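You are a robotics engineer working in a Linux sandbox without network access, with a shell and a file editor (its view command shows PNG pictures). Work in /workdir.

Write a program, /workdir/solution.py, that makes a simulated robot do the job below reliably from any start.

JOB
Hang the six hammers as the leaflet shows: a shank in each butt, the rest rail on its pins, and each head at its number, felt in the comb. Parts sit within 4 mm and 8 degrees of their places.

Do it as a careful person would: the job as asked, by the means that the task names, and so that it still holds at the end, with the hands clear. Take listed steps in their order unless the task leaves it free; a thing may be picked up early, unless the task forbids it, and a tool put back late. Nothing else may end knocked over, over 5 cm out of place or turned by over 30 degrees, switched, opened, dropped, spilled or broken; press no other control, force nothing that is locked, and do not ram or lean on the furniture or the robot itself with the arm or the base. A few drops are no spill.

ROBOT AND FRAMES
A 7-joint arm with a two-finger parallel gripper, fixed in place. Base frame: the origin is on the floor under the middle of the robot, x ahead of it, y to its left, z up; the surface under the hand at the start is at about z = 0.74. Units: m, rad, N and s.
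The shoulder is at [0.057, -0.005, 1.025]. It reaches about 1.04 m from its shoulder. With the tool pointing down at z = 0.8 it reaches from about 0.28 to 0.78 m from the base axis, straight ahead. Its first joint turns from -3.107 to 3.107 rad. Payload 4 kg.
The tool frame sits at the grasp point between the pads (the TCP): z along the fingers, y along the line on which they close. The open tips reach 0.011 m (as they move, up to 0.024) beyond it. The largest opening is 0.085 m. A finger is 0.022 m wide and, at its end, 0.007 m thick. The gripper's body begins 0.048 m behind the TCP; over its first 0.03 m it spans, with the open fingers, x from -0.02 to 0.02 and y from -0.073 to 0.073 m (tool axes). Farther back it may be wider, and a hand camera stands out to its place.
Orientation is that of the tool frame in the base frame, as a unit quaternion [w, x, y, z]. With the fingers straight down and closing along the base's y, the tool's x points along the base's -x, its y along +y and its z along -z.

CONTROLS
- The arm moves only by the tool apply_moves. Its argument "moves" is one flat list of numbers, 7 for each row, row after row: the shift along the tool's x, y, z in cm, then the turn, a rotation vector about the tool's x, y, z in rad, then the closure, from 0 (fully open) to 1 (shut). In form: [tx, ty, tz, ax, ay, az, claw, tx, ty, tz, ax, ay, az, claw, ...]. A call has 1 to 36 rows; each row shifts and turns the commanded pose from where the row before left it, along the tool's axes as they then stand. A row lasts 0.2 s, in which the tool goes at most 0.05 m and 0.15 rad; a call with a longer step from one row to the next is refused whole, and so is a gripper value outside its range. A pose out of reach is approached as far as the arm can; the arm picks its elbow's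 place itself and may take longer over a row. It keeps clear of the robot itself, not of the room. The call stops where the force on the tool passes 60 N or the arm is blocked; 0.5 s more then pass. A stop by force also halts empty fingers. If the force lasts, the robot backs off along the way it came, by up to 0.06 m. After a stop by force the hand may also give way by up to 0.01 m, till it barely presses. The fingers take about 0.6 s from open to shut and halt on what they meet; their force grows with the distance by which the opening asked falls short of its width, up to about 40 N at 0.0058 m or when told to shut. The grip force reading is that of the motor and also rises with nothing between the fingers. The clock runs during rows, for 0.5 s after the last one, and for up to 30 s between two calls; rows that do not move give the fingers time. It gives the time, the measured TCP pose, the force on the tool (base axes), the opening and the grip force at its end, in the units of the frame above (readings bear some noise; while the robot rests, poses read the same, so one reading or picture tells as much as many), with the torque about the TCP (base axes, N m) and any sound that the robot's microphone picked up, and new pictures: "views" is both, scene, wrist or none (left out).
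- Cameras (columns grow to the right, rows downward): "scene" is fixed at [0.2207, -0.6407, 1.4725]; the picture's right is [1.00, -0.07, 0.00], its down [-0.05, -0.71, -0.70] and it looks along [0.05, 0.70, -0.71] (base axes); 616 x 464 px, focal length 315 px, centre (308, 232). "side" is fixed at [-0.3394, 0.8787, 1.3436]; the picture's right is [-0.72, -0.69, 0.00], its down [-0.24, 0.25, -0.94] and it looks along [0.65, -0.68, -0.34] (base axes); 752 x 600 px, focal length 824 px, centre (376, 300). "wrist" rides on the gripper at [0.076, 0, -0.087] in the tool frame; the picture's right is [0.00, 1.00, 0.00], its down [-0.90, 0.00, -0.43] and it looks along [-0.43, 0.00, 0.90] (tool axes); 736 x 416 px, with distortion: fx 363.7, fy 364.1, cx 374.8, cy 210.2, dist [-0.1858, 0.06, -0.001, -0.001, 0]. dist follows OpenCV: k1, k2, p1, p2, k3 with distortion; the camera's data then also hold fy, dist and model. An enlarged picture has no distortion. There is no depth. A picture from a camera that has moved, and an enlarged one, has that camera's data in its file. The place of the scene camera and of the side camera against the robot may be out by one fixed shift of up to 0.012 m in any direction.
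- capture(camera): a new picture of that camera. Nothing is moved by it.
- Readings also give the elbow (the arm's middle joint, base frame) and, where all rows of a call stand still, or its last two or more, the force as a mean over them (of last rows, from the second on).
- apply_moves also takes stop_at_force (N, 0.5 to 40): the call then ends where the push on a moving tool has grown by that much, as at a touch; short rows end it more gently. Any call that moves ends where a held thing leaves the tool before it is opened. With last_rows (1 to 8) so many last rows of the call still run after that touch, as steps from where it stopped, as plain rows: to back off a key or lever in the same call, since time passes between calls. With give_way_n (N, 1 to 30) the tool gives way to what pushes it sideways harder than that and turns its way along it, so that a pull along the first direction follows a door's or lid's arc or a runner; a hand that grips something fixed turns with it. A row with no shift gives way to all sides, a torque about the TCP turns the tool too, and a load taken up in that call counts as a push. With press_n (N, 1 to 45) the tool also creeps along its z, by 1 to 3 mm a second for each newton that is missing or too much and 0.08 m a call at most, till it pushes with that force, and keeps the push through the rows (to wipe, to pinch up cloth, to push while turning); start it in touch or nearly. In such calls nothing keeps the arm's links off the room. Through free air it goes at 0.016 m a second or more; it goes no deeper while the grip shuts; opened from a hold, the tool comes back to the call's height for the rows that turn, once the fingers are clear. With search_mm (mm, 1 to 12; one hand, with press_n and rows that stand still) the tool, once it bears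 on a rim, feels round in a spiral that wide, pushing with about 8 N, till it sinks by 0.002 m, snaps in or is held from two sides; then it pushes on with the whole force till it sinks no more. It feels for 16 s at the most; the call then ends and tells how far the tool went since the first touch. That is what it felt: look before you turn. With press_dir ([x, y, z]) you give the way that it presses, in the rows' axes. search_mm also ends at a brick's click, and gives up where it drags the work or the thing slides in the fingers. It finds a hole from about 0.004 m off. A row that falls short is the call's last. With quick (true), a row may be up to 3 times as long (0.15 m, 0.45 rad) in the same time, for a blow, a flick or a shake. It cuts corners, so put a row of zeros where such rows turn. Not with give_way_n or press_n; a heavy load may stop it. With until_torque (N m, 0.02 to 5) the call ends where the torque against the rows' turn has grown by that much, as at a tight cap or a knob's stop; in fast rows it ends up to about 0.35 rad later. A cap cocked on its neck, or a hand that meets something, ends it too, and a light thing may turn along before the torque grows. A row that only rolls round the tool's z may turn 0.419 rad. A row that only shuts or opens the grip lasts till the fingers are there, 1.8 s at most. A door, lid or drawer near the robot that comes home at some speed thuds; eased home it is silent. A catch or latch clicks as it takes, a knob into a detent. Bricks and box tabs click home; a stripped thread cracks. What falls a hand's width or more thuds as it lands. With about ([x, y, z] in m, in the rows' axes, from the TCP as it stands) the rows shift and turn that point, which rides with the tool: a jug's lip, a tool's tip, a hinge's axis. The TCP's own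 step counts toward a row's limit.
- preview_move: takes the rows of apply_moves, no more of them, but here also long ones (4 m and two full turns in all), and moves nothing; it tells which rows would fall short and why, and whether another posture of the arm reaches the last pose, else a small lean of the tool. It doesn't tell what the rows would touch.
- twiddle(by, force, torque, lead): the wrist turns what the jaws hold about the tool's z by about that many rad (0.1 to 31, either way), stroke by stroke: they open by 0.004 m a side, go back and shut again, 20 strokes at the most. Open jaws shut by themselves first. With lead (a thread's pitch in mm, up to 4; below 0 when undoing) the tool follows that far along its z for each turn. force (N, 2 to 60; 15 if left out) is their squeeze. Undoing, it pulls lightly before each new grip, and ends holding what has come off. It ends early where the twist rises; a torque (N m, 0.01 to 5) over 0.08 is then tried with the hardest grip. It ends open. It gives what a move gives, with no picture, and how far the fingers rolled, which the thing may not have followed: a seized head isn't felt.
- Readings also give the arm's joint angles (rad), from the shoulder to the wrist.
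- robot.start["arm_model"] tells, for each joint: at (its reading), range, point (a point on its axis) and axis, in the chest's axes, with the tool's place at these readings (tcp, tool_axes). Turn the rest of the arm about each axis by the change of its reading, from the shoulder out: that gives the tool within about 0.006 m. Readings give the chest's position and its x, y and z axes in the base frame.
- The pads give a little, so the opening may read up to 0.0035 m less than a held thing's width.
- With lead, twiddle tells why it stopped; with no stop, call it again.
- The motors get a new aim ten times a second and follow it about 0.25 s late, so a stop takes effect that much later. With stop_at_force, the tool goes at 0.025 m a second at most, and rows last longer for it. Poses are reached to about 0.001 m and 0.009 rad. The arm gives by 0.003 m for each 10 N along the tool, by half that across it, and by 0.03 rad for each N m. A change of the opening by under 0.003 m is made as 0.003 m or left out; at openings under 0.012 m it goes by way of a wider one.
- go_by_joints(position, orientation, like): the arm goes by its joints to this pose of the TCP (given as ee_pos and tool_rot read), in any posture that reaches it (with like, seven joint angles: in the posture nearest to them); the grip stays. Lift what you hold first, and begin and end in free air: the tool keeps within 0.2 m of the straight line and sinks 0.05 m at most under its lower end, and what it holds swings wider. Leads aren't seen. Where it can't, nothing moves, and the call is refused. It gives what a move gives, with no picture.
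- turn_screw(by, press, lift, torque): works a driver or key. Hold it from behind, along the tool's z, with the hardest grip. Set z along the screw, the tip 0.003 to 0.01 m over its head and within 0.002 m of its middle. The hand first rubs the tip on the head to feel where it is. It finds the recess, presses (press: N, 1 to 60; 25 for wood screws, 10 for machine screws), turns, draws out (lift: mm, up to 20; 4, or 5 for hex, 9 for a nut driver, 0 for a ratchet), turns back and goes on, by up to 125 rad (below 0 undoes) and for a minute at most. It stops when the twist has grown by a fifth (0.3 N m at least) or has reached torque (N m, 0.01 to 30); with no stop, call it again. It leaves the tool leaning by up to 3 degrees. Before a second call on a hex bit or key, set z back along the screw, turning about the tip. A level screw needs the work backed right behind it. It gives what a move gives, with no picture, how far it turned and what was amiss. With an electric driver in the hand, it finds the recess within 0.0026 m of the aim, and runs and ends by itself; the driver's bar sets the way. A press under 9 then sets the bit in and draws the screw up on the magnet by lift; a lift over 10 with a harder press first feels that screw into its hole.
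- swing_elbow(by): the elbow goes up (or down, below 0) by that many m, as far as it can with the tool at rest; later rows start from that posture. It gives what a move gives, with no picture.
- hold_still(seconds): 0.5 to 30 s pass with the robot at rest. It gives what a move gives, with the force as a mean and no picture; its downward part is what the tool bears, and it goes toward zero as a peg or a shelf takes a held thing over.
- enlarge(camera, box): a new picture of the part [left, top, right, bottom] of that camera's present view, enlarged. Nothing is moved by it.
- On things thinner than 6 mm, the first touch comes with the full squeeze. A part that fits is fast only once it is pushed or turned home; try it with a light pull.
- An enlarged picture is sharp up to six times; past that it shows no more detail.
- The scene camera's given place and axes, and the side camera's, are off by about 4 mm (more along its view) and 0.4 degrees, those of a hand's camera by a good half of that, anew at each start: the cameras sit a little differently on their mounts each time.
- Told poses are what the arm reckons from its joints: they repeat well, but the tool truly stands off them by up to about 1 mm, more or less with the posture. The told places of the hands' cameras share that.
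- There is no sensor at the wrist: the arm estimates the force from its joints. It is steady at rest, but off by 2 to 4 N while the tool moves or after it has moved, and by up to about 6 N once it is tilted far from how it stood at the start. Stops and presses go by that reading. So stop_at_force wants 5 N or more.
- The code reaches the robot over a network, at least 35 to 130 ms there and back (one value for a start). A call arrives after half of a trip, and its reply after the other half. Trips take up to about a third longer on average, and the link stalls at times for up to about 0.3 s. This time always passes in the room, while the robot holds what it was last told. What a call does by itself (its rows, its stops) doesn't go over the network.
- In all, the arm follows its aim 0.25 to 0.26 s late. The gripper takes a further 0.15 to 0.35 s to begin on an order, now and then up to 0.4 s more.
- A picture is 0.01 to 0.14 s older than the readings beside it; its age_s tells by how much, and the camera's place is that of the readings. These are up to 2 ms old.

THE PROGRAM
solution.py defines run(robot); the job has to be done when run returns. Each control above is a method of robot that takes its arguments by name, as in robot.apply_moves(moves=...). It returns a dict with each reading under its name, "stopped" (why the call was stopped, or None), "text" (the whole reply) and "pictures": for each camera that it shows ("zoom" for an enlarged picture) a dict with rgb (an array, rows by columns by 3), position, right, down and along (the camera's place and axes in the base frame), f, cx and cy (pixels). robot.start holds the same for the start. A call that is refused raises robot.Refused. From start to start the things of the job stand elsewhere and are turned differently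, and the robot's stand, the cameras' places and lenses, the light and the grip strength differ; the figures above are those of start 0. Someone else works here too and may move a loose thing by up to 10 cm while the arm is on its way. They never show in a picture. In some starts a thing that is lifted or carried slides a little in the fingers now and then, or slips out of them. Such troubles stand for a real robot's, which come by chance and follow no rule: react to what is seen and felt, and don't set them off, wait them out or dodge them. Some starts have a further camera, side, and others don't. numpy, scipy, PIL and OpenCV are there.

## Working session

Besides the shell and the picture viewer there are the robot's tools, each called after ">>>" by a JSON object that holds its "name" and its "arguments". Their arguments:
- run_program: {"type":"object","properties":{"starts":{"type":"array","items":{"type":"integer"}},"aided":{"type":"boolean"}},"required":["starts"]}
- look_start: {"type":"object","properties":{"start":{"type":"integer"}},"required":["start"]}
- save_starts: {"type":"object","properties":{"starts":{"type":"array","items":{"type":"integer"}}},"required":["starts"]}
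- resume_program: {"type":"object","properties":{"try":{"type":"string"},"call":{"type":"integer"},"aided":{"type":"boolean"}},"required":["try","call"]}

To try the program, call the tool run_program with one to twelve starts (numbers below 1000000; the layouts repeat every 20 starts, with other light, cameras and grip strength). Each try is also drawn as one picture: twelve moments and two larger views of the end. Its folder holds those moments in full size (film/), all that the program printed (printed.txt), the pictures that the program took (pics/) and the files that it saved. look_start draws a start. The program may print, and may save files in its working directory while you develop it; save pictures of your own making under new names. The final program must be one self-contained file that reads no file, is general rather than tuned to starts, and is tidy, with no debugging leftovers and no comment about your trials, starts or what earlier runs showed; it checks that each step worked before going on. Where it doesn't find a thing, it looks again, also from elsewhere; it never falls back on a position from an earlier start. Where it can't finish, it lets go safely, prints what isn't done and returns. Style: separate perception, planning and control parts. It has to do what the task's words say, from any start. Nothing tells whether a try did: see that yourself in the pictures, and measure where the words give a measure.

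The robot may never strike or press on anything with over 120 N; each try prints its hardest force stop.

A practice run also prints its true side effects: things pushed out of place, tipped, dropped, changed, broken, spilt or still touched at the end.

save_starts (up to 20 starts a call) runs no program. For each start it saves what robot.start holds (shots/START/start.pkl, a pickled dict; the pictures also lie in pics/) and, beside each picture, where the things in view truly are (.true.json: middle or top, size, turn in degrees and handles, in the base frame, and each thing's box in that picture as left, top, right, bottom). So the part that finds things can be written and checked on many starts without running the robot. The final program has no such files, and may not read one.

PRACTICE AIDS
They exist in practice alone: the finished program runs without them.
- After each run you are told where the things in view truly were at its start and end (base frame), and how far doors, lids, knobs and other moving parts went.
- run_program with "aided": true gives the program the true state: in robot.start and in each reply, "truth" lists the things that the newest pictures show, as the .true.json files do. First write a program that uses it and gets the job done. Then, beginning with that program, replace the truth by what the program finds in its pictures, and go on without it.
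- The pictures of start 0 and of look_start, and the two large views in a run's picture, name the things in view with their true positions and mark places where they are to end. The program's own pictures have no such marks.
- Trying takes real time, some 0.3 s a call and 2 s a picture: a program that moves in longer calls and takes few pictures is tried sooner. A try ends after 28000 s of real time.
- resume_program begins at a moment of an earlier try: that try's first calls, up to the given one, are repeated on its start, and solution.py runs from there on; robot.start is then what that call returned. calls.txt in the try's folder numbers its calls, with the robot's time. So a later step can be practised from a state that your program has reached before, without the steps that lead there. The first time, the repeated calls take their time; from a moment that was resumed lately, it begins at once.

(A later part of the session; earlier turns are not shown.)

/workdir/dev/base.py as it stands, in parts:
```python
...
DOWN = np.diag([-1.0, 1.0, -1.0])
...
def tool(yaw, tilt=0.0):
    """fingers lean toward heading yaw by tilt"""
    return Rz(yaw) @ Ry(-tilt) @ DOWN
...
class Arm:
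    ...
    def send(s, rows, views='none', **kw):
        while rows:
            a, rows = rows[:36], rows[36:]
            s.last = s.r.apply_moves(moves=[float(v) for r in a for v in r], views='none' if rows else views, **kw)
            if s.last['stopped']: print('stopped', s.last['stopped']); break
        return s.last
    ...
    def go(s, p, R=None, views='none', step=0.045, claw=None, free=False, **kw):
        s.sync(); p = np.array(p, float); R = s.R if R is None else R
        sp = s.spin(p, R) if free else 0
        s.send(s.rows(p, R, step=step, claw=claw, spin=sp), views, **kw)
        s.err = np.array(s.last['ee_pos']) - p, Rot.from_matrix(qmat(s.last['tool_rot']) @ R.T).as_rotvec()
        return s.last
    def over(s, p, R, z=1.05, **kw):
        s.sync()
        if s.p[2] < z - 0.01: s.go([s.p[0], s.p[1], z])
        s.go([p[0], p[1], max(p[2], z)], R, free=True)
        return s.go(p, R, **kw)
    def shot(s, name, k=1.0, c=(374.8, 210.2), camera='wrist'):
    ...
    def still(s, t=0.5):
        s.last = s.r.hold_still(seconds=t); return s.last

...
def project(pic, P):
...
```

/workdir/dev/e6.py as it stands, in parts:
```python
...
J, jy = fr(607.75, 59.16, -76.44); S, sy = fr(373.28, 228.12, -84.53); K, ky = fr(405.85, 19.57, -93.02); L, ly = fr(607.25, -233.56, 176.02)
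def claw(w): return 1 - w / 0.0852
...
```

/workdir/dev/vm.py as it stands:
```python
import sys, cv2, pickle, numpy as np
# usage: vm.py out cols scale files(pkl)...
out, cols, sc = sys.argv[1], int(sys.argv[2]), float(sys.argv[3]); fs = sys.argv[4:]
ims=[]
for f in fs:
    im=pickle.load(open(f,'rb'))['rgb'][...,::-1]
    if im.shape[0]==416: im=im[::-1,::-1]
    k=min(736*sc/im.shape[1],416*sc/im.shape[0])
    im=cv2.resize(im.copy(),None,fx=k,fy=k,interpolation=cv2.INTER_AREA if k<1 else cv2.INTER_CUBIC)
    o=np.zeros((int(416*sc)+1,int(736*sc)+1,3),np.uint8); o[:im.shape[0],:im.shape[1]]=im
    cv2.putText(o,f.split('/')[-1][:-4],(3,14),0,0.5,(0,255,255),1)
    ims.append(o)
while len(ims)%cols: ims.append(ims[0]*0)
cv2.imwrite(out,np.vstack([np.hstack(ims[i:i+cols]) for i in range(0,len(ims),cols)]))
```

View /tmp/a.png

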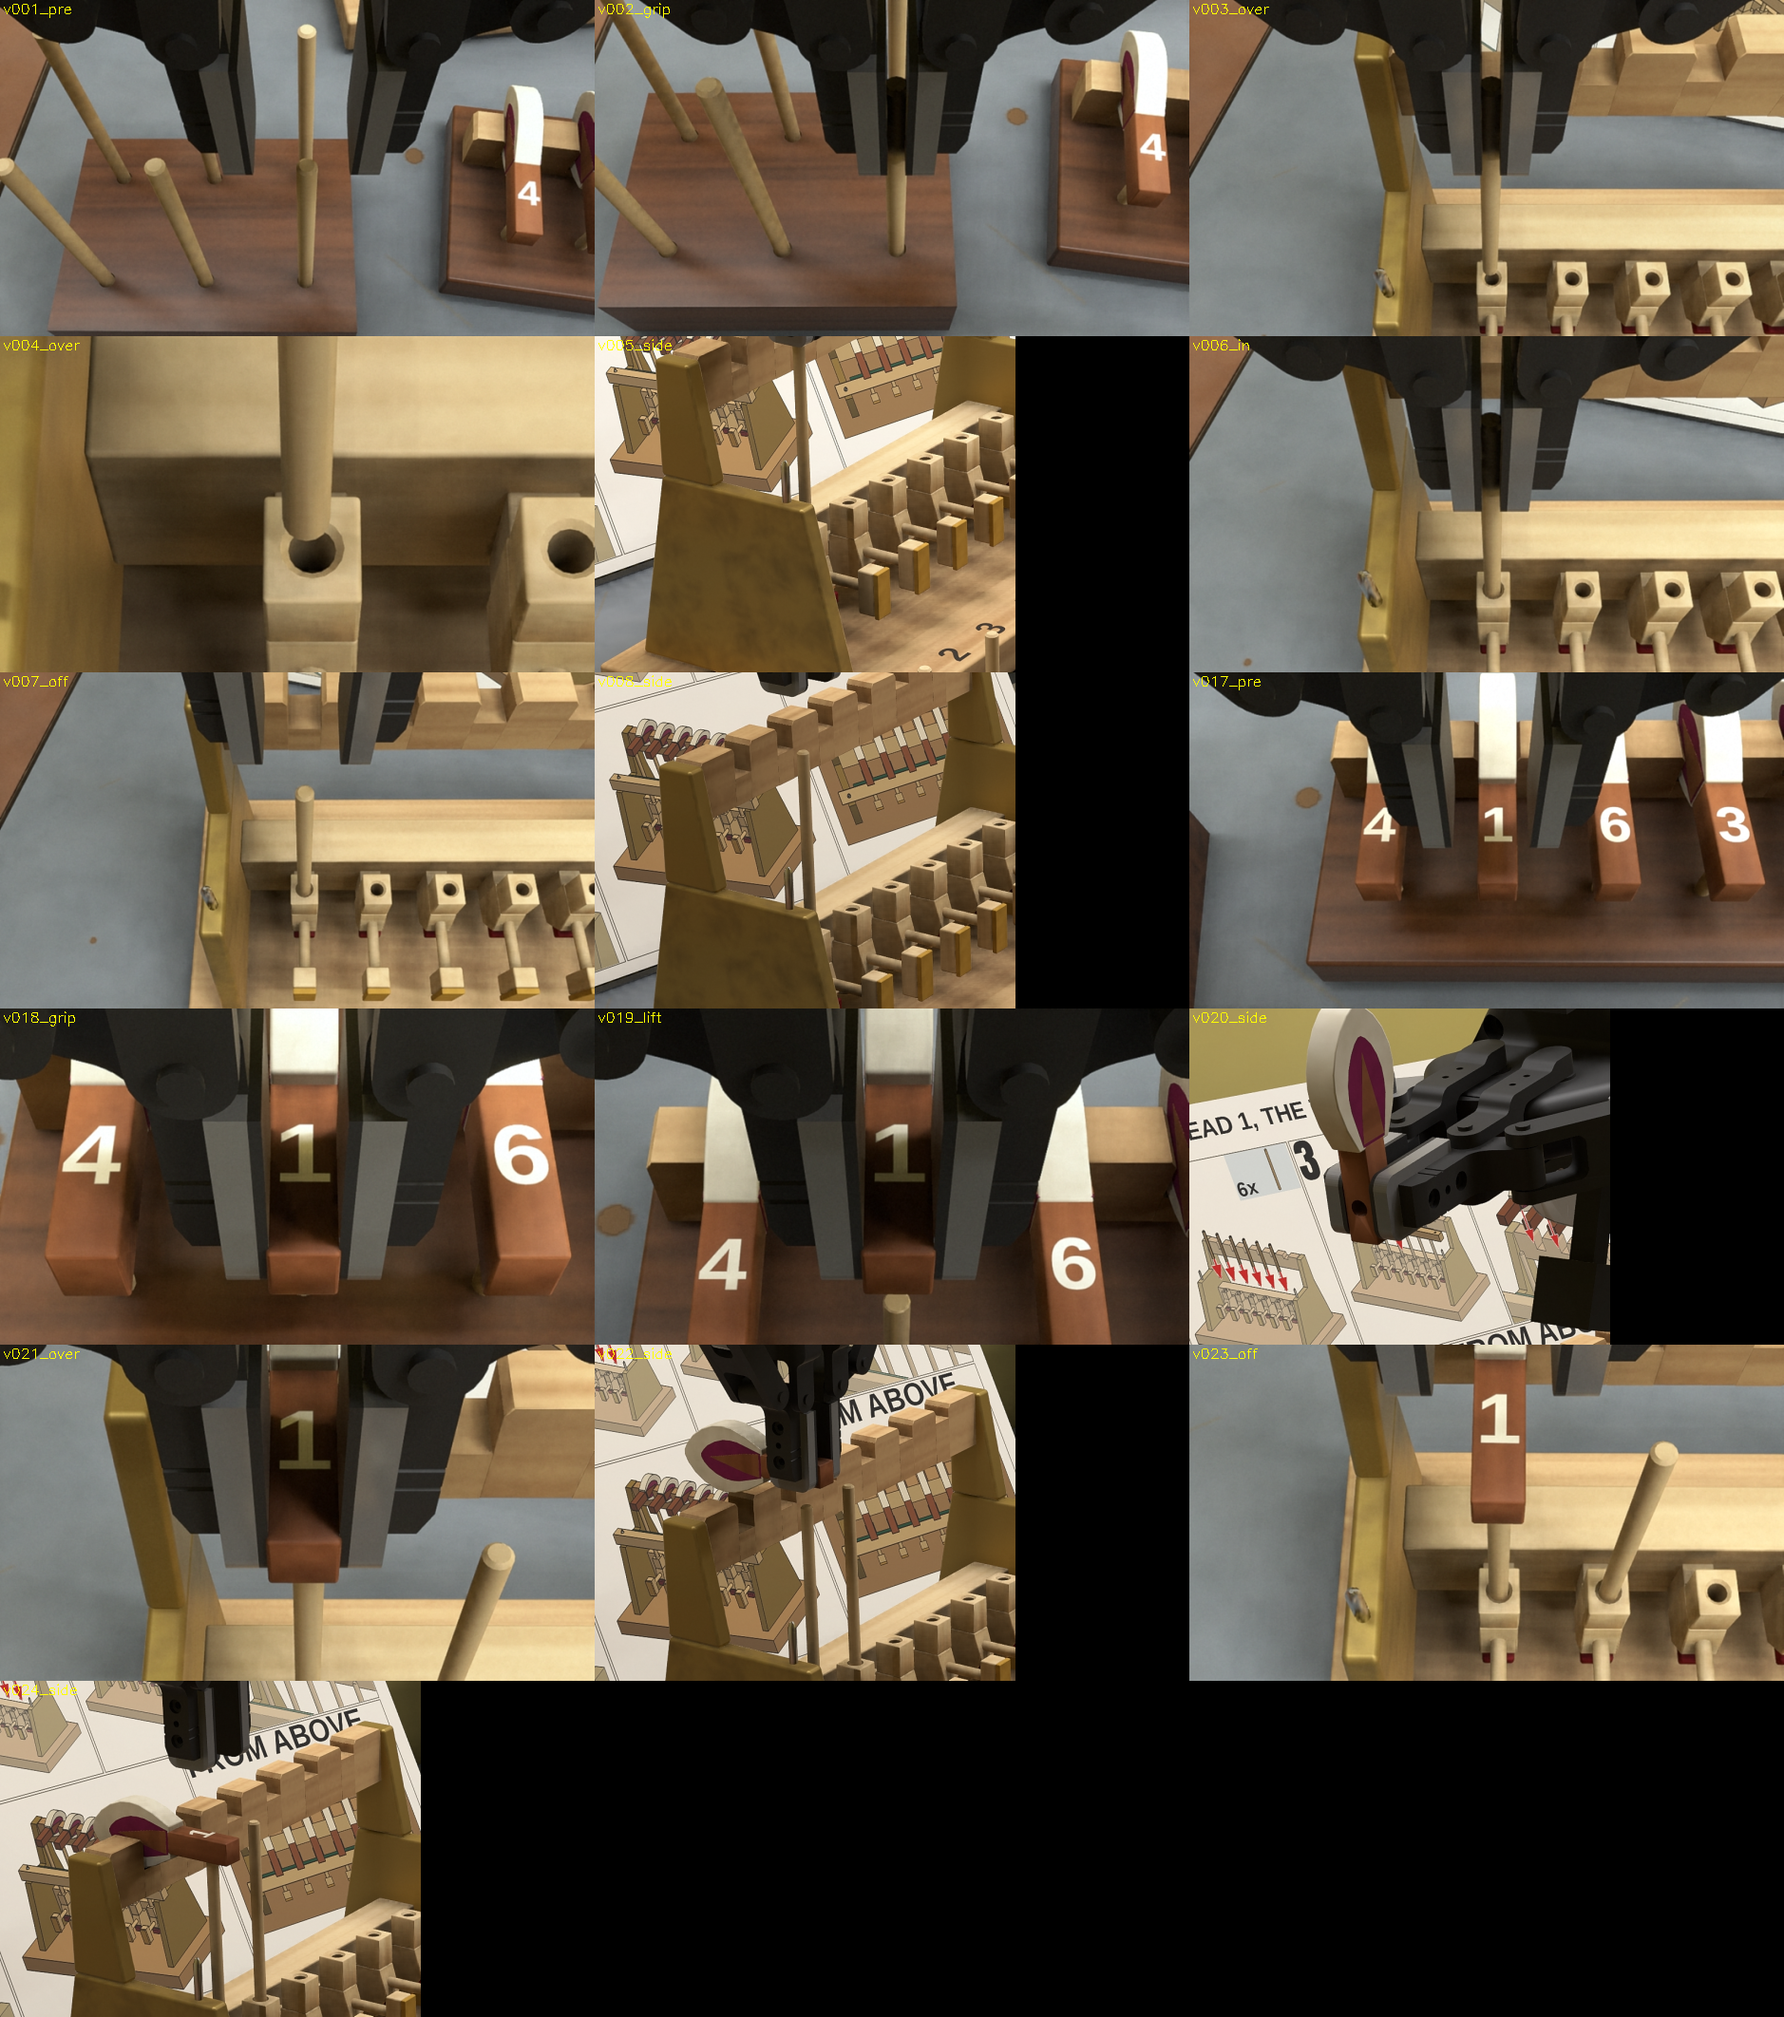

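```bash
cd /workdir; head -5 dev/e6.py > dev/e7.py; cat >> dev/e7.py <<'E'
def run(robot):
    a = Arm(robot)
    def show(t): print(t, *[a.last.get(k) for k in ('time_s', 'ee_pos', 'ft_force', 'ft_torque', 'opening', 'finger_force', 'stopped')])
    def side(P, k=6, cam='side'): a.shot(cam, k, project(robot.start['pictures'][cam], P)[0], cam)
    def grip(c): a.claw = c; a.send([[0] * 6 + [c]])
    Rs, Rj, Rk = tool(sy + np.pi / 2), tool(jy + np.pi / 2), tool(ky + np.pi / 2)
    for n, (sx, syy) in enumerate([(-40, -24), (0, -24), (40, -24), (-40, 24), (0, 24), (40, 24)]):
        a.claw = claw(.022)
        a.over(S(sx, syy, 115 + 4), Rs, z=.98); grip(1)
        a.go(S(sx, syy, 115 + 4 + 30), Rs, step=.015)
        x = -80 + 32 * n
        a.over(J(x, -5, 90 + 109 + 8), Rj, z=1.03)
        a.go(J(x, -5, 90 + 109 - 18), Rj, stop_at_force=12); show('in')
        grip(claw(.018)); a.go(J(x, -5, 90 + 109 + 40), Rj)
    a.still()
    # middle grip
    Rl = tool(ly + np.pi); Rp = tool(jy + np.pi)
    a.claw = claw(.04)
    a.over(L(0, 2, 8 + 23.5), Rl, z=1.02); grip(1); show('grip')
    a.go(L(0, 2, 80), Rl); a.shot('rail', 1)
    a.over(J(0, -18.75 - 10, 185 + 31.5), Rp, z=1.03); a.shot('rail', 1)
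    a.go(J(0, -18.75 - 10, 142 + 31.5), Rp, stop_at_force=8); show('front')
    a.go(J(0, -18.75, 142 + 31.5), Rp, stop_at_force=8); show('over'); a.shot('rail', 1); side(J(0, -20, 160), 4); side(J(0, -20, 160), 6, 'scene')
    for z in (138, 136, 134, 132, 130, 128, 126, 124):
        a.go(J(0, -18.75, z + 31.5), Rp, stop_at_force=8); show(z)
        if a.last['stopped'] or a.last['ft_force'][2] > 5: break
    side(J(0, -20, 160), 4)
    grip(claw(.027)); a.go(J(0, -18.75, 230), Rp); side(J(0, -20, 160), 4); a.shot('rail', 1)
E
cat dev/base.py dev/e7.py > solution.py
```

```text
(no output)
```

>>> {"name": "run_program", "arguments": {"starts": [0]}}

```text
start 0: the program ran to its end; ended at 167 s after 96 calls; force stops 0; side effects: none; picture: runs/009_start0/film.png
truly, at the start (base frame, m): hammer jig middle [0.609, 0.059, 0.828], turned -76.0 degrees; hammer shank middle [0.346, 0.266, 0.802], turned -85.0 degrees; felt hammer head middle [0.413, 0.067, 0.779], turned -93.0 degrees; hammer shank middle [0.394, 0.27, 0.802], turned -85.0 degrees; felt hammer head middle [0.407, -0.061, 0.779], turned -93.0 degrees; hammer shank middle [0.35, 0.226, 0.802], turned -85.0 degrees; felt hammer head middle [0.41, 0.003, 0.779], turned -93.0 degrees; hammer shank middle [0.398, 0.231, 0.802], turned -85.0 degrees; felt hammer head middle [0.415, 0.099, 0.779], turned -93.0 degrees; hammer shank middle [0.354, 0.186, 0.802], turned -85.0 degrees; felt hammer head middle [0.408, -0.029, 0.779], turned -93.0 degrees; hammer shank middle [0.402, 0.191, 0.802], turned -85.0 degrees; felt hammer head middle [0.412, 0.035, 0.779], turned -93.0 degrees; hammer rest rail middle [0.609, -0.236, 0.748], turned 176.0 degrees; head rack middle [0.407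, 0.02, 0.761], turned -93.0 degrees; shank stand middle [0.374, 0.228, 0.755], turned -85.0 degrees
truly, at the end (base frame, m): hammer jig middle [0.609, 0.059, 0.828], turned -76.0 degrees; hammer shank middle [0.586, 0.136, 0.866], turned -100.0 degrees; felt hammer head middle [0.413, 0.067, 0.779], turned -93.0 degrees; hammer shank middle [0.608, 0.043, 0.866], turned -76.0 degrees; felt hammer head middle [0.407, -0.061, 0.779], turned -93.0 degrees; hammer shank middle [0.612, 0.111, 0.877], turned -85.0 degrees; felt hammer head middle [0.41, 0.003, 0.779], turned -93.0 degrees; hammer shank middle [0.616, 0.012, 0.866], turned -76.0 degrees; felt hammer head middle [0.415, 0.099, 0.779], turned -93.0 degrees; hammer shank middle [0.601, 0.074, 0.866], turned -77.0 degrees; felt hammer head middle [0.408, -0.029, 0.779], turned -93.0 degrees; hammer shank middle [0.623, -0.02, 0.866], turned -76.0 degrees; felt hammer head middle [0.412, 0.035, 0.779], turned -93.0 degrees; hammer rest rail middle [0.59, 0.055, 0.866], turned -76.0 degrees; head rack middle [0.407, 0.02, 0.761], turned -93.0 degrees; leaflet middle [0.858, 0.011, 0.873], turned -91.0 degrees
in 12.7 [0.5843, 0.1353, 0.921] [-2.1, -0.8, 3.2] [0.07, -0.27, 0.12] 0.0055 37.6 None
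stopped stopped in row 1: the force on the tool changed by as much as was asked; the commanded pose now lies on the row's line, as far along as the tool got
in 26.4 [0.592, 0.1055, 0.9366] [-0.6, -1.6, -0.6] [0.13, -0.16, 0.04] 0.0055 37.3 stopped in row 1: the force on the tool changed by as much as was asked; the commanded pose now lies on the row's line, as far along as the tool got
in 47.6 [0.5985, 0.0735, 0.9226] [-1.4, 0.1, 6.5] [-0.03, 0.04, 0.07] 0.0055 37.9 None
in 77.3 [0.6071, 0.0421, 0.9222] [-1.7, -0.2, 4.8] [0.01, -0.11, 0.2] 0.0055 37.8 None
in 107.0 [0.6143, 0.011, 0.9225] [-1.6, -0.4, 3.8] [-0.12, -0.07, 0.26] 0.0055 37.0 None
in 136.2 [0.622, -0.0202, 0.9225] [-1.8, 0.3, 4.8] [-0.13, -0.05, 0.08] 0.0055 38.0 None
grip 146.9 [0.607, -0.2376, 0.7715] [-0.8, 0.6, 2.3] [0.0, 0.25, -0.03] 0.0197 39.9 None
front 157.0 [0.5794, 0.0523, 0.9109] [-0.7, 0.1, -1.2] [0.02, -0.09, 0.09] 0.0197 39.7 None
over 158.2 [0.5897, 0.0544, 0.9122] [-1.3, 0.7, -1.3] [-0.15, -0.24, 0.04] 0.0197 40.2 None
138 159.3 [0.5897, 0.0553, 0.9092] [-1.3, 1.3, -1.3] [-0.17, -0.13, 0.12] 0.0197 39.5 None
136 160.0 [0.5895, 0.054, 0.9066] [0.2, 0.0, 0.8] [0.01, -0.28, 0.08] 0.0197 39.9 None
134 160.8 [0.5898, 0.0539, 0.9041] [-0.7, -1.3, 0.9] [-0.25, -0.27, 0.13] 0.0197 39.2 None
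132 161.6 [0.5896, 0.0538, 0.9034] [-0.5, -2.8, 1.6] [-0.11, -0.32, 0.07] 0.0197 39.6 None
130 162.3 [0.5897, 0.0542, 0.9009] [0.5, -4.7, 1.9] [-0.2, -0.13, 0.2] 0.0197 40.2 None
128 163.1 [0.5899, 0.0542, 0.8986] [0.6, -4.5, 1.8] [-0.11, -0.2, 0.35] 0.0197 39.6 None
126 163.9 [0.5898, 0.0541, 0.897] [0.2, -5.2, 2.4] [-0.25, -0.1, 0.19] 0.0197 39.8 None
124 164.6 [0.5897, 0.054, 0.8949] [0.3, -6.7, 3.1] [-0.2, -0.14, 0.2] 0.0197 40.1 None
```

```bash
cd /workdir; python3 dev/vm.py /tmp/a.png 3 .85 runs/009_start0/v*.pkl; grep -n hold runs/009_start0/calls.txt
```

```text
68:68 140.1 s hold_still
```

View /tmp/a.png

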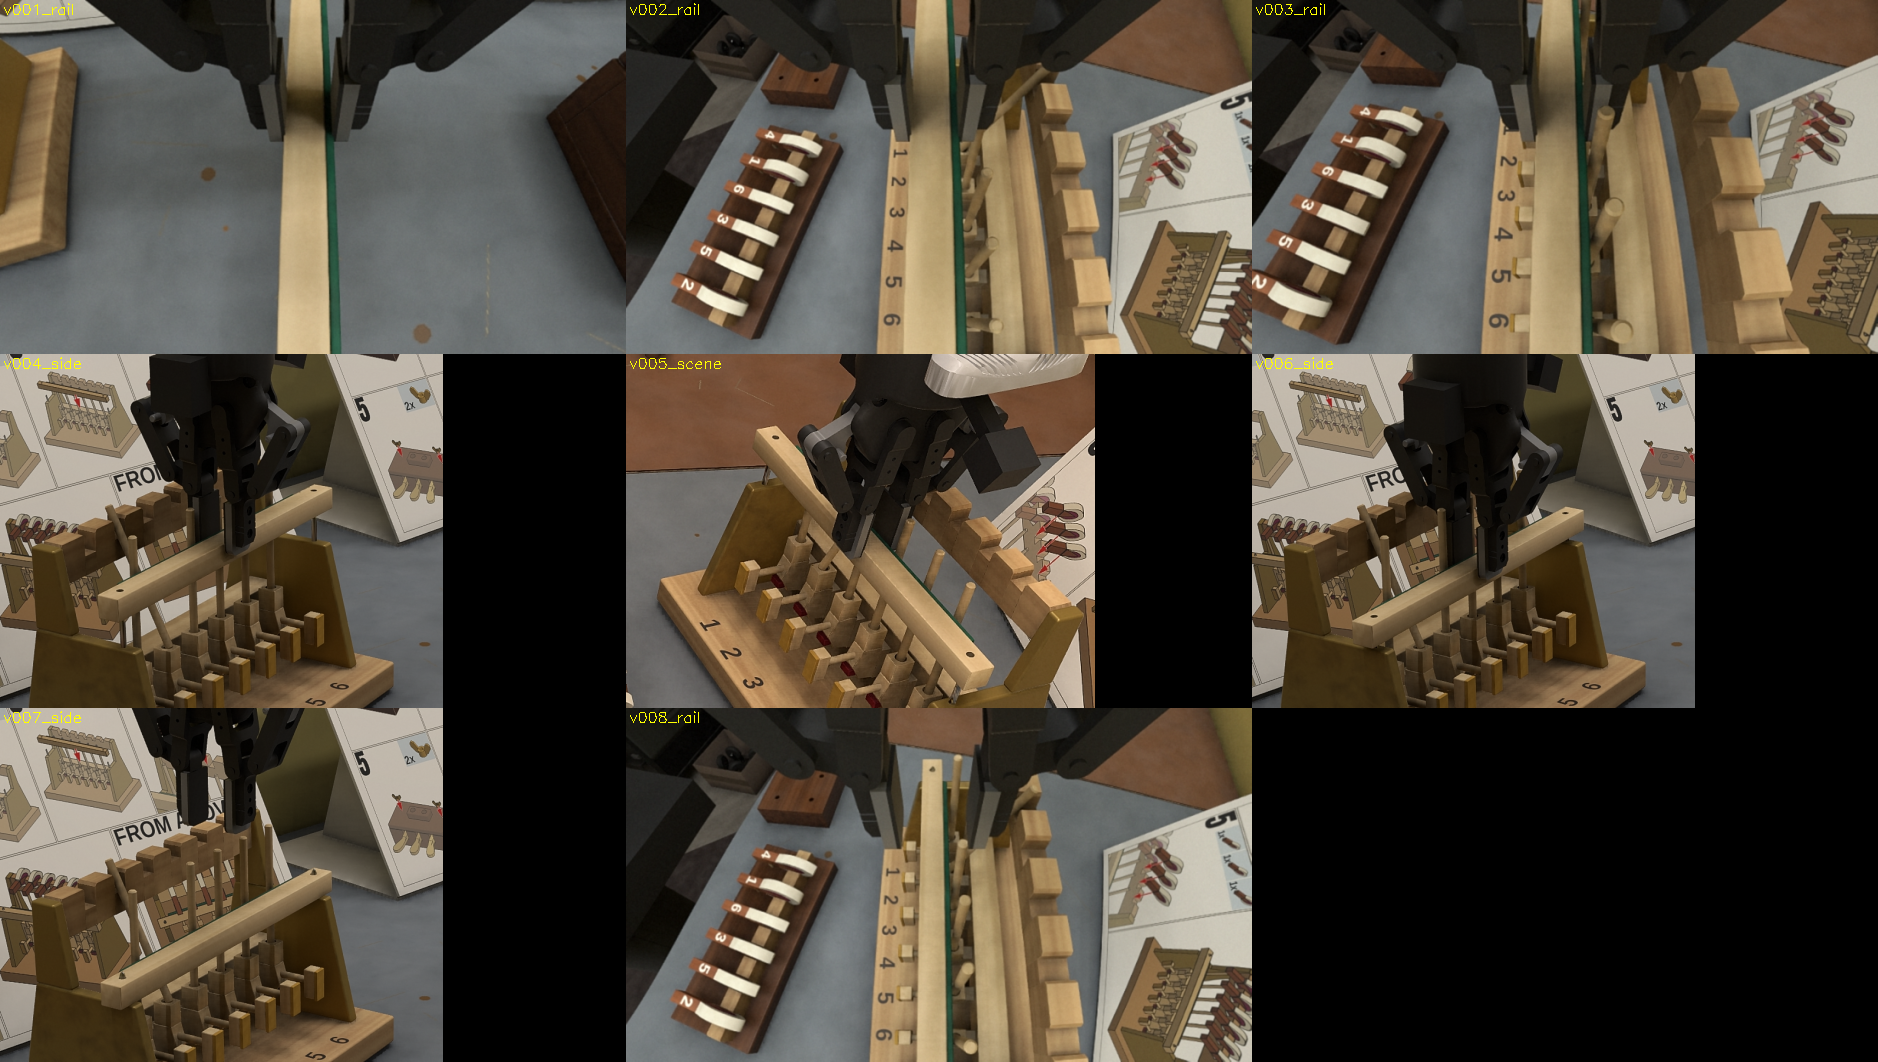

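```bash
cd /workdir; cat > dev/e8.py <<'E'
def run(robot):
    a = Arm(robot)
    a.go([0.47, 0.02, 1.2], DOWN); a.still(); print(a.err, a.last['joint angles'])
    a.shot('ov', 1)
    a.claw = .75; a.send([[0]*6+[.75]]); a.shot('f', 3.5, (375, 290))
    a.shot('scene', 1.6, (340, 232), 'scene')
E
cat dev/base.py dev/e8.py > solution.py
```

```text
(no output)
```

>>> {"name": "run_program", "arguments": {"starts": [1,2,3,4,5,6,7,8,9,10]}}

```text
start 1: the program ran to its end; ended at 6 s after 6 calls; force stops 0; side effects: none; picture: runs/010_start1/film.png
truly, at the start (base frame, m): hammer jig middle [0.72, 0.107, 0.828], turned -77.0 degrees; hammer shank middle [0.503, 0.344, 0.802], turned -92.0 degrees; felt hammer head middle [0.524, 0.096, 0.779], turned -111.0 degrees; hammer shank middle [0.551, 0.343, 0.802], turned -92.0 degrees; felt hammer head middle [0.477, -0.023, 0.779], turned -111.0 degrees; hammer shank middle [0.502, 0.304, 0.802], turned -92.0 degrees; felt hammer head middle [0.501, 0.036, 0.779], turned -111.0 degrees; hammer shank middle [0.55, 0.303, 0.802], turned -92.0 degrees; felt hammer head middle [0.535, 0.126, 0.779], turned -111.0 degrees; hammer shank middle [0.5, 0.264, 0.802], turned -92.0 degrees; felt hammer head middle [0.489, 0.007, 0.779], turned -111.0 degrees; hammer shank middle [0.548, 0.263, 0.802], turned -92.0 degrees; felt hammer head middle [0.512, 0.066, 0.779], turned -111.0 degrees; hammer rest rail middle [0.603, -0.134, 0.748], turned 19.0 degrees; shank stand middle [0.526, 0.303, 0.755], turned -92.0 degrees
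truly, at the end (base frame, m): hammer jig middle [0.72, 0.107, 0.828], turned -77.0 degrees; hammer shank middle [0.503, 0.344, 0.802], turned -92.0 degrees; felt hammer head middle [0.524, 0.096, 0.779], turned -111.0 degrees; hammer shank middle [0.551, 0.343, 0.802], turned -92.0 degrees; felt hammer head middle [0.477, -0.023, 0.779], turned -111.0 degrees; hammer shank middle [0.502, 0.304, 0.802], turned -92.0 degrees; felt hammer head middle [0.501, 0.036, 0.779], turned -111.0 degrees; hammer shank middle [0.55, 0.303, 0.802], turned -92.0 degrees; felt hammer head middle [0.535, 0.126, 0.779], turned -111.0 degrees; hammer shank middle [0.5, 0.264, 0.802], turned -92.0 degrees; felt hammer head middle [0.489, 0.007, 0.779], turned -111.0 degrees; hammer shank middle [0.548, 0.263, 0.802], turned -92.0 degrees; felt hammer head middle [0.512, 0.066, 0.779], turned -111.0 degrees; hammer rest rail middle [0.603, -0.134, 0.748], turned 19.0 degrees
(array([-0.0005, -0.0011, -0.0011]), array([0.004, 0.   , 0.002])) [-0.063, 0.257, -0.157, 1.072, 0.04, 1.815, 3.065]

start 2: the program ran to its end; ended at 6 s after 6 calls; force stops 0; side effects: none; picture: runs/010_start2/film.png
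truly, at the start (base frame, m): hammer jig middle [0.685, 0.03, 0.828], turned -79.0 degrees; hammer shank middle [0.469, 0.186, 0.802], turned -96.0 degrees; felt hammer head middle [0.447, -0.012, 0.779], turned -71.0 degrees; hammer shank middle [0.517, 0.181, 0.802], turned -96.0 degrees; felt hammer head middle [0.489, -0.133, 0.779], turned -71.0 degrees; hammer shank middle [0.465, 0.147, 0.802], turned -96.0 degrees; felt hammer head middle [0.468, -0.073, 0.779], turned -71.0 degrees; hammer shank middle [0.513, 0.141, 0.802], turned -96.0 degrees; felt hammer head middle [0.436, 0.018, 0.779], turned -71.0 degrees; hammer shank middle [0.461, 0.107, 0.802], turned -96.0 degrees; felt hammer head middle [0.478, -0.103, 0.779], turned -71.0 degrees; hammer shank middle [0.508, 0.102, 0.802], turned -96.0 degrees; felt hammer head middle [0.457, -0.043, 0.779], turned -71.0 degrees; hammer rest rail middle [0.608, -0.35, 0.748], turned -167.0 degrees; wing nut middle [0.547, 0.426, 0.749], turned -90.0 degrees; lettered keytop middle [0.552, 0.512, 0.765], turned -90.0 degrees
truly, at the end (base frame, m): hammer jig middle [0.685, 0.03, 0.828], turned -79.0 degrees; hammer shank middle [0.469, 0.186, 0.802], turned -96.0 degrees; felt hammer head middle [0.447, -0.012, 0.779], turned -71.0 degrees; hammer shank middle [0.517, 0.181, 0.802], turned -96.0 degrees; felt hammer head middle [0.489, -0.133, 0.779], turned -71.0 degrees; hammer shank middle [0.465, 0.147, 0.802], turned -96.0 degrees; felt hammer head middle [0.468, -0.073, 0.779], turned -71.0 degrees; hammer shank middle [0.513, 0.141, 0.802], turned -96.0 degrees; felt hammer head middle [0.436, 0.018, 0.779], turned -71.0 degrees; hammer shank middle [0.461, 0.107, 0.802], turned -96.0 degrees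; felt hammer head middle [0.478, -0.103, 0.779], turned -71.0 degrees; hammer shank middle [0.508, 0.102, 0.802], turned -96.0 degrees; felt hammer head middle [0.457, -0.043, 0.779], turned -71.0 degrees; hammer rest rail middle [0.608, -0.35, 0.748], turned -167.0 degrees
(array([ 0.0003, -0.0005,  0.0005]), array([0.004, 0.   , 0.   ])) [-0.056, 0.262, -0.15, 1.061, 0.038, 1.82, 3.061]

start 3: the program ran to its end; ended at 6 s after 6 calls; force stops 0; side effects: none; picture: runs/010_start3/film.png
truly, at the start (base frame, m): hammer jig middle [0.474, 0.382, 0.828], turned -39.0 degrees; hammer shank middle [0.196, 0.366, 0.802], turned -44.0 degrees; felt hammer head middle [0.314, 0.234, 0.779], turned -46.0 degrees; hammer shank middle [0.229, 0.4, 0.802], turned -44.0 degrees; felt hammer head middle [0.402, 0.141, 0.779], turned -46.0 degrees; hammer shank middle [0.225, 0.338, 0.802], turned -44.0 degrees; felt hammer head middle [0.358, 0.187, 0.779], turned -46.0 degrees; hammer shank middle [0.258, 0.372, 0.802], turned -44.0 degrees; felt hammer head middle [0.291, 0.257, 0.779], turned -46.0 degrees; hammer shank middle [0.253, 0.31, 0.802], turned -44.0 degrees; felt hammer head middle [0.38, 0.164, 0.779], turned -46.0 degrees; hammer shank middle [0.287, 0.345, 0.802], turned -44.0 degrees; felt hammer head middle [0.336, 0.21, 0.779], turned -46.0 degrees; hammer rest rail middle [0.612, 0.127, 0.748], turned 68.0 degrees; shank stand middle [0.241, 0.355, 0.755], turned -44.0 degrees; head rack middle [0.344, 0.196, 0.761], turned -46.0 degrees
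truly, at the end (base frame, m): hammer jig middle [0.474, 0.382, 0.828], turned -39.0 degrees; hammer shank middle [0.196, 0.366, 0.802], turned -44.0 degrees; felt hammer head middle [0.314, 0.234, 0.779], turned -46.0 degrees; hammer shank middle [0.229, 0.4, 0.802], turned -44.0 degrees; felt hammer head middle [0.402, 0.141, 0.779], turned -46.0 degrees; hammer shank middle [0.225, 0.338, 0.802], turned -44.0 degrees; felt hammer head middle [0.358, 0.187, 0.779], turned -46.0 degrees; hammer shank middle [0.258, 0.372, 0.802], turned -44.0 degrees; felt hammer head middle [0.291, 0.257, 0.779], turned -46.0 degrees; hammer shank middle [0.253, 0.31, 0.802], turned -44.0 degrees; felt hammer head middle [0.38, 0.164, 0.779], turned -46.0 degrees; hammer shank middle [0.287, 0.345, 0.802], turned -44.0 degrees; felt hammer head middle [0.336, 0.21, 0.779], turned -46.0 degrees; hammer rest rail middle [0.612, 0.127, 0.748], turned 68.0 degrees
(array([-0.0006, -0.0005,  0.0002]), array([0.002, 0.002, 0.   ])) [-0.059, 0.26, -0.155, 1.065, 0.04, 1.82, 3.06]

start 4: the program ran to its end; ended at 5 s after 6 calls; force stops 0; side effects: none; picture: runs/010_start4/film.png
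truly, at the start (base frame, m): hammer jig middle [0.677, 0.0, 0.828], turned 88.0 degrees; hammer shank middle [0.373, 0.187, 0.802], turned -104.0 degrees; felt hammer head middle [0.481, -0.021, 0.779], turned -118.0 degrees; hammer shank middle [0.42, 0.175, 0.802], turned -104.0 degrees; felt hammer head middle [0.421, -0.134, 0.779], turned -118.0 degrees; hammer shank middle [0.363, 0.148, 0.802], turned -104.0 degrees; felt hammer head middle [0.451, -0.078, 0.779], turned -118.0 degrees; hammer shank middle [0.41, 0.136, 0.802], turned -104.0 degrees; felt hammer head middle [0.496, 0.007, 0.779], turned -118.0 degrees; hammer shank middle [0.353, 0.109, 0.802], turned -104.0 degrees; felt hammer head middle [0.436, -0.106, 0.779], turned -118.0 degrees; hammer shank middle [0.4, 0.097, 0.802], turned -104.0 degrees; felt hammer head middle [0.466, -0.049, 0.779], turned -118.0 degrees; hammer rest rail middle [0.621, -0.325, 0.748], turned -7.0 degrees; head rack middle [0.455, -0.062, 0.761], turned -118.0 degrees; shank stand middle [0.387, 0.142, 0.755], turned -104.0 degrees
truly, at the end (base frame, m): hammer jig middle [0.677, 0.0, 0.828], turned 88.0 degrees; hammer shank middle [0.373, 0.187, 0.802], turned -104.0 degrees; felt hammer head middle [0.481, -0.021, 0.779], turned -118.0 degrees; hammer shank middle [0.42, 0.175, 0.802], turned -104.0 degrees; felt hammer head middle [0.421, -0.134, 0.779], turned -118.0 degrees; hammer shank middle [0.363, 0.148, 0.802], turned -104.0 degrees; felt hammer head middle [0.451, -0.078, 0.779], turned -118.0 degrees; hammer shank middle [0.41, 0.136, 0.802], turned -104.0 degrees; felt hammer head middle [0.496, 0.007, 0.779], turned -118.0 degrees; hammer shank middle [0.353, 0.109, 0.802], turned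 -104.0 degrees; felt hammer head middle [0.436, -0.106, 0.779], turned -118.0 degrees; hammer shank middle [0.4, 0.097, 0.802], turned -104.0 degrees; felt hammer head middle [0.466, -0.049, 0.779], turned -118.0 degrees; hammer rest rail middle [0.621, -0.325, 0.748], turned -7.0 degrees
(array([-0.0002,  0.0003,  0.    ]), array([-0.002,  0.   ,  0.   ])) [0.4, 0.264, 0.529, 1.084, -0.136, 1.827, -3.061]

start 5: the program ran to its end; ended at 4 s after 6 calls; force stops 0; side effects: none; picture: runs/010_start5/film.png
truly, at the start (base frame, m): hammer jig middle [0.783, 0.101, 0.828], turned -114.0 degrees; hammer shank middle [0.567, 0.288, 0.802], turned -128.0 degrees; felt hammer head middle [0.546, 0.079, 0.779], turned -95.0 degrees; hammer shank middle [0.605, 0.258, 0.802], turned -128.0 degrees; felt hammer head middle [0.535, -0.048, 0.779], turned -95.0 degrees; hammer shank middle [0.543, 0.256, 0.802], turned -128.0 degrees; felt hammer head middle [0.541, 0.015, 0.779], turned -95.0 degrees; hammer shank middle [0.581, 0.227, 0.802], turned -128.0 degrees; felt hammer head middle [0.549, 0.111, 0.779], turned -95.0 degrees; hammer shank middle [0.518, 0.225, 0.802], turned -128.0 degrees; felt hammer head middle [0.538, -0.016, 0.779], turned -95.0 degrees; hammer shank middle [0.556, 0.195, 0.802], turned -128.0 degrees; felt hammer head middle [0.544, 0.047, 0.779], turned -95.0 degrees; hammer rest rail middle [0.745, -0.184, 0.748], turned 38.0 degrees; head rack middle [0.538, 0.032, 0.761], turned -95.0 degrees; shank stand middle [0.562, 0.242, 0.755], turned -128.0 degrees
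truly, at the end (base frame, m): hammer jig middle [0.783, 0.101, 0.828], turned -114.0 degrees; hammer shank middle [0.567, 0.288, 0.802], turned -128.0 degrees; felt hammer head middle [0.546, 0.079, 0.779], turned -95.0 degrees; hammer shank middle [0.605, 0.258, 0.802], turned -128.0 degrees; felt hammer head middle [0.535, -0.048, 0.779], turned -95.0 degrees; hammer shank middle [0.543, 0.256, 0.802], turned -128.0 degrees; felt hammer head middle [0.541, 0.015, 0.779], turned -95.0 degrees; hammer shank middle [0.581, 0.227, 0.802], turned -128.0 degrees; felt hammer head middle [0.549, 0.111, 0.779], turned -95.0 degrees; hammer shank middle [0.518, 0.225, 0.802], turned -128.0 degrees; felt hammer head middle [0.538, -0.016, 0.779], turned -95.0 degrees; hammer shank middle [0.556, 0.195, 0.802], turned -128.0 degrees; felt hammer head middle [0.544, 0.047, 0.779], turned -95.0 degrees; hammer rest rail middle [0.745, -0.184, 0.748], turned 38.0 degrees
(array([-0.0009, -0.0001, -0.0001]), array([ 0.   ,  0.   , -0.004])) [2.405, -0.611, 1.471, 1.101, 0.682, 2.005, 2.513]

start 6: the program ran to its end; ended at 5 s after 6 calls; force stops 0; side effects: none; picture: runs/010_start6/film.png
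truly, at the start (base frame, m): hammer jig middle [0.776, 0.105, 0.828], turned 84.0 degrees; hammer shank middle [0.522, 0.332, 0.802], turned -73.0 degrees; felt hammer head middle [0.557, 0.122, 0.779], turned -68.0 degrees; hammer shank middle [0.568, 0.346, 0.802], turned -73.0 degrees; felt hammer head middle [0.605, 0.004, 0.779], turned -68.0 degrees; hammer shank middle [0.534, 0.293, 0.802], turned -73.0 degrees; felt hammer head middle [0.581, 0.063, 0.779], turned -68.0 degrees; hammer shank middle [0.58, 0.307, 0.802], turned -73.0 degrees; felt hammer head middle [0.545, 0.152, 0.779], turned -68.0 degrees; hammer shank middle [0.546, 0.255, 0.802], turned -73.0 degrees; felt hammer head middle [0.593, 0.034, 0.779], turned -68.0 degrees; hammer shank middle [0.592, 0.269, 0.802], turned -73.0 degrees; felt hammer head middle [0.569, 0.093, 0.779], turned -68.0 degrees; hammer rest rail middle [0.744, -0.208, 0.748], turned -118.0 degrees; shank stand middle [0.557, 0.3, 0.755], turned -73.0 degrees; head rack middle [0.571, 0.077, 0.761], turned -68.0 degrees
truly, at the end (base frame, m): hammer jig middle [0.776, 0.105, 0.828], turned 84.0 degrees; hammer shank middle [0.522, 0.332, 0.802], turned -73.0 degrees; felt hammer head middle [0.557, 0.122, 0.779], turned -68.0 degrees; hammer shank middle [0.568, 0.346, 0.802], turned -73.0 degrees; felt hammer head middle [0.605, 0.004, 0.779], turned -68.0 degrees; hammer shank middle [0.534, 0.293, 0.802], turned -73.0 degrees; felt hammer head middle [0.581, 0.063, 0.779], turned -68.0 degrees; hammer shank middle [0.58, 0.307, 0.802], turned -73.0 degrees; felt hammer head middle [0.545, 0.152, 0.779], turned -68.0 degrees; hammer shank middle [0.546, 0.255, 0.802], turned -73.0 degrees; felt hammer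 head middle [0.593, 0.034, 0.779], turned -68.0 degrees; hammer shank middle [0.592, 0.269, 0.802], turned -73.0 degrees; felt hammer head middle [0.569, 0.093, 0.779], turned -68.0 degrees; hammer rest rail middle [0.744, -0.208, 0.748], turned -118.0 degrees
(array([-0.0005, -0.0002, -0.0002]), array([ 0.002, -0.002, -0.002])) [-0.321, 0.297, -0.572, 1.058, 0.164, 1.826, 2.951]

start 7: the program ran to its end; ended at 5 s after 6 calls; force stops 0; side effects: none; picture: runs/010_start7/film.png
truly, at the start (base frame, m): hammer jig middle [0.789, 0.072, 0.828], turned -89.0 degrees; hammer shank middle [0.547, 0.273, 0.802], turned -71.0 degrees; felt hammer head middle [0.571, 0.08, 0.779], turned -82.0 degrees; hammer shank middle [0.592, 0.289, 0.802], turned -71.0 degrees; felt hammer head middle [0.588, -0.046, 0.779], turned -82.0 degrees; hammer shank middle [0.56, 0.235, 0.802], turned -71.0 degrees; felt hammer head middle [0.579, 0.017, 0.779], turned -82.0 degrees; hammer shank middle [0.606, 0.251, 0.802], turned -71.0 degrees; felt hammer head middle [0.566, 0.112, 0.779], turned -82.0 degrees; hammer shank middle [0.573, 0.197, 0.802], turned -71.0 degrees; felt hammer head middle [0.584, -0.015, 0.779], turned -82.0 degrees; hammer shank middle [0.619, 0.213, 0.802], turned -71.0 degrees; felt hammer head middle [0.575, 0.049, 0.779], turned -82.0 degrees; hammer rest rail middle [0.685, -0.189, 0.748], turned -151.0 degrees
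truly, at the end (base frame, m): hammer jig middle [0.789, 0.072, 0.828], turned -89.0 degrees; hammer shank middle [0.547, 0.273, 0.802], turned -71.0 degrees; felt hammer head middle [0.571, 0.08, 0.779], turned -82.0 degrees; hammer shank middle [0.592, 0.289, 0.802], turned -71.0 degrees; felt hammer head middle [0.588, -0.046, 0.779], turned -82.0 degrees; hammer shank middle [0.56, 0.235, 0.802], turned -71.0 degrees; felt hammer head middle [0.579, 0.017, 0.779], turned -82.0 degrees; hammer shank middle [0.606, 0.251, 0.802], turned -71.0 degrees; felt hammer head middle [0.566, 0.112, 0.779], turned -82.0 degrees; hammer shank middle [0.573, 0.197, 0.802], turned -71.0 degrees; felt hammer head middle [0.584, -0.015, 0.779], turned -82.0 degrees; hammer shank middle [0.619, 0.213, 0.802], turned -71.0 degrees; felt hammer head middle [0.575, 0.049, 0.779], turned -82.0 degrees; hammer rest rail middle [0.685, -0.189, 0.748], turned -151.0 degrees
(array([0.0002, 0.0007, 0.0006]), array([-0.002, -0.002,  0.002])) [0.407, 0.264, 0.541, 1.082, -0.14, 1.827, -3.056]

start 8: the program ran to its end; ended at 4 s after 6 calls; force stops 0; side effects: none; picture: runs/010_start8/film.png
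truly, at the start (base frame, m): hammer jig middle [0.745, 0.109, 0.828], turned 81.0 degrees; hammer shank middle [0.505, 0.268, 0.802], turned -87.0 degrees; felt hammer head middle [0.542, 0.084, 0.779], turned -83.0 degrees; hammer shank middle [0.552, 0.27, 0.802], turned -87.0 degrees; felt hammer head middle [0.559, -0.043, 0.779], turned -83.0 degrees; hammer shank middle [0.507, 0.228, 0.802], turned -87.0 degrees; felt hammer head middle [0.55, 0.02, 0.779], turned -83.0 degrees; hammer shank middle [0.555, 0.23, 0.802], turned -87.0 degrees; felt hammer head middle [0.538, 0.115, 0.779], turned -83.0 degrees; hammer shank middle [0.509, 0.188, 0.802], turned -87.0 degrees; felt hammer head middle [0.554, -0.012, 0.779], turned -83.0 degrees; hammer shank middle [0.557, 0.19, 0.802], turned -87.0 degrees; felt hammer head middle [0.546, 0.052, 0.779], turned -83.0 degrees; hammer rest rail middle [0.742, -0.241, 0.748], turned -57.0 degrees; head rack middle [0.544, 0.035, 0.761], turned -83.0 degrees; shank stand middle [0.531, 0.229, 0.755], turned -87.0 degrees
truly, at the end (base frame, m): hammer jig middle [0.745, 0.109, 0.828], turned 81.0 degrees; hammer shank middle [0.505, 0.268, 0.802], turned -87.0 degrees; felt hammer head middle [0.542, 0.084, 0.779], turned -83.0 degrees; hammer shank middle [0.552, 0.27, 0.802], turned -87.0 degrees; felt hammer head middle [0.559, -0.043, 0.779], turned -83.0 degrees; hammer shank middle [0.507, 0.228, 0.802], turned -87.0 degrees; felt hammer head middle [0.55, 0.02, 0.779], turned -83.0 degrees; hammer shank middle [0.555, 0.23, 0.802], turned -87.0 degrees; felt hammer head middle [0.538, 0.115, 0.779], turned -83.0 degrees; hammer shank middle [0.509, 0.188, 0.802], turned -87.0 degrees; felt hammer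 head middle [0.554, -0.012, 0.779], turned -83.0 degrees; hammer shank middle [0.557, 0.19, 0.802], turned -87.0 degrees; felt hammer head middle [0.546, 0.052, 0.779], turned -83.0 degrees; hammer rest rail middle [0.742, -0.241, 0.748], turned -57.0 degrees
(array([-0.001 ,  0.0002,  0.0004]), array([0.   , 0.   , 0.002])) [2.409, -0.621, 1.454, 1.1, 0.695, 2.016, 2.506]

start 9: the program ran to its end; ended at 7 s after 6 calls; force stops 0; side effects: none; picture: runs/010_start9/film.png
truly, at the start (base frame, m): hammer jig middle [0.711, 0.035, 0.828], turned 83.0 degrees; hammer shank middle [0.474, 0.155, 0.802], turned -76.0 degrees; felt hammer head middle [0.509, -0.029, 0.779], turned -99.0 degrees; hammer shank middle [0.521, 0.167, 0.802], turned -76.0 degrees; felt hammer head middle [0.488, -0.156, 0.779], turned -99.0 degrees; hammer shank middle [0.484, 0.116, 0.802], turned -76.0 degrees; felt hammer head middle [0.498, -0.092, 0.779], turned -99.0 degrees; hammer shank middle [0.531, 0.128, 0.802], turned -76.0 degrees; felt hammer head middle [0.514, 0.002, 0.779], turned -99.0 degrees; hammer shank middle [0.494, 0.077, 0.802], turned -76.0 degrees; felt hammer head middle [0.493, -0.124, 0.779], turned -99.0 degrees; hammer shank middle [0.541, 0.089, 0.802], turned -76.0 degrees; felt hammer head middle [0.503, -0.061, 0.779], turned -99.0 degrees; hammer rest rail middle [0.698, -0.25, 0.748], turned 48.0 degrees; head rack middle [0.497, -0.076, 0.761], turned -99.0 degrees; brass wing nut middle [0.695, -0.543, 0.822], turned -90.0 degrees
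truly, at the end (base frame, m): hammer jig middle [0.711, 0.035, 0.828], turned 83.0 degrees; hammer shank middle [0.474, 0.155, 0.802], turned -76.0 degrees; felt hammer head middle [0.509, -0.029, 0.779], turned -99.0 degrees; hammer shank middle [0.521, 0.167, 0.802], turned -76.0 degrees; felt hammer head middle [0.488, -0.156, 0.779], turned -99.0 degrees; hammer shank middle [0.484, 0.116, 0.802], turned -76.0 degrees; felt hammer head middle [0.498, -0.092, 0.779], turned -99.0 degrees; hammer shank middle [0.531, 0.128, 0.802], turned -76.0 degrees; felt hammer head middle [0.514, 0.002, 0.779], turned -99.0 degrees; hammer shank middle [0.494, 0.077, 0.802], turned -76.0 degrees; felt hammer head middle [0.493, -0.124, 0.779], turned -99.0 degrees; hammer shank middle [0.541, 0.089, 0.802], turned -76.0 degrees; felt hammer head middle [0.503, -0.061, 0.779], turned -99.0 degrees; hammer rest rail middle [0.698, -0.25, 0.748], turned 48.0 degrees
(array([-0.0002, -0.0015, -0.0007]), array([0., 0., 0.])) [0.387, 0.262, 0.515, 1.086, -0.133, 1.826, -3.061]

start 10: the program ran to its end; ended at 6 s after 6 calls; force stops 0; side effects: none; picture: runs/010_start10/film.png
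truly, at the start (base frame, m): hammer jig middle [0.729, 0.008, 0.828], turned 115.0 degrees; hammer shank middle [0.445, 0.172, 0.802], turned -85.0 degrees; felt hammer head middle [0.517, -0.02, 0.779], turned -82.0 degrees; hammer shank middle [0.492, 0.176, 0.802], turned -85.0 degrees; felt hammer head middle [0.534, -0.147, 0.779], turned -82.0 degrees; hammer shank middle [0.448, 0.132, 0.802], turned -85.0 degrees; felt hammer head middle [0.525, -0.084, 0.779], turned -82.0 degrees; hammer shank middle [0.496, 0.137, 0.802], turned -85.0 degrees; felt hammer head middle [0.512, 0.012, 0.779], turned -82.0 degrees; hammer shank middle [0.452, 0.092, 0.802], turned -85.0 degrees; felt hammer head middle [0.53, -0.115, 0.779], turned -82.0 degrees; hammer shank middle [0.5, 0.097, 0.802], turned -85.0 degrees; felt hammer head middle [0.521, -0.052, 0.779], turned -82.0 degrees; hammer rest rail middle [0.652, -0.281, 0.748], turned -160.0 degrees; head rack middle [0.519, -0.068, 0.761], turned -82.0 degrees; brass wing nut middle [0.695, -0.543, 0.822], turned -90.0 degrees
truly, at the end (base frame, m): hammer jig middle [0.729, 0.008, 0.828], turned 115.0 degrees; hammer shank middle [0.445, 0.172, 0.802], turned -85.0 degrees; felt hammer head middle [0.517, -0.02, 0.779], turned -82.0 degrees; hammer shank middle [0.492, 0.176, 0.802], turned -85.0 degrees; felt hammer head middle [0.534, -0.147, 0.779], turned -82.0 degrees; hammer shank middle [0.448, 0.132, 0.802], turned -85.0 degrees; felt hammer head middle [0.525, -0.084, 0.779], turned -82.0 degrees; hammer shank middle [0.496, 0.137, 0.802], turned -85.0 degrees; felt hammer head middle [0.512, 0.012, 0.779], turned -82.0 degrees; hammer shank middle [0.452, 0.092, 0.802], turned -85.0 degrees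; felt hammer head middle [0.53, -0.115, 0.779], turned -82.0 degrees; hammer shank middle [0.5, 0.097, 0.802], turned -85.0 degrees; felt hammer head middle [0.521, -0.052, 0.779], turned -82.0 degrees; hammer rest rail middle [0.652, -0.281, 0.748], turned -160.0 degrees
(array([ 0.0009, -0.001 , -0.0002]), array([0., 0., 0.])) [0.403, 0.267, 0.541, 1.08, -0.141, 1.829, -3.054]
```

```bash
cd /workdir; ls runs
```

```text
002_start1
003_start0
004_start0
005_start0
006_start0
007_start0
008_start0
009_start0
010_start1
010_start10
010_start2
010_start3
010_start4
010_start5
010_start6
010_start7
010_start8
010_start9
```

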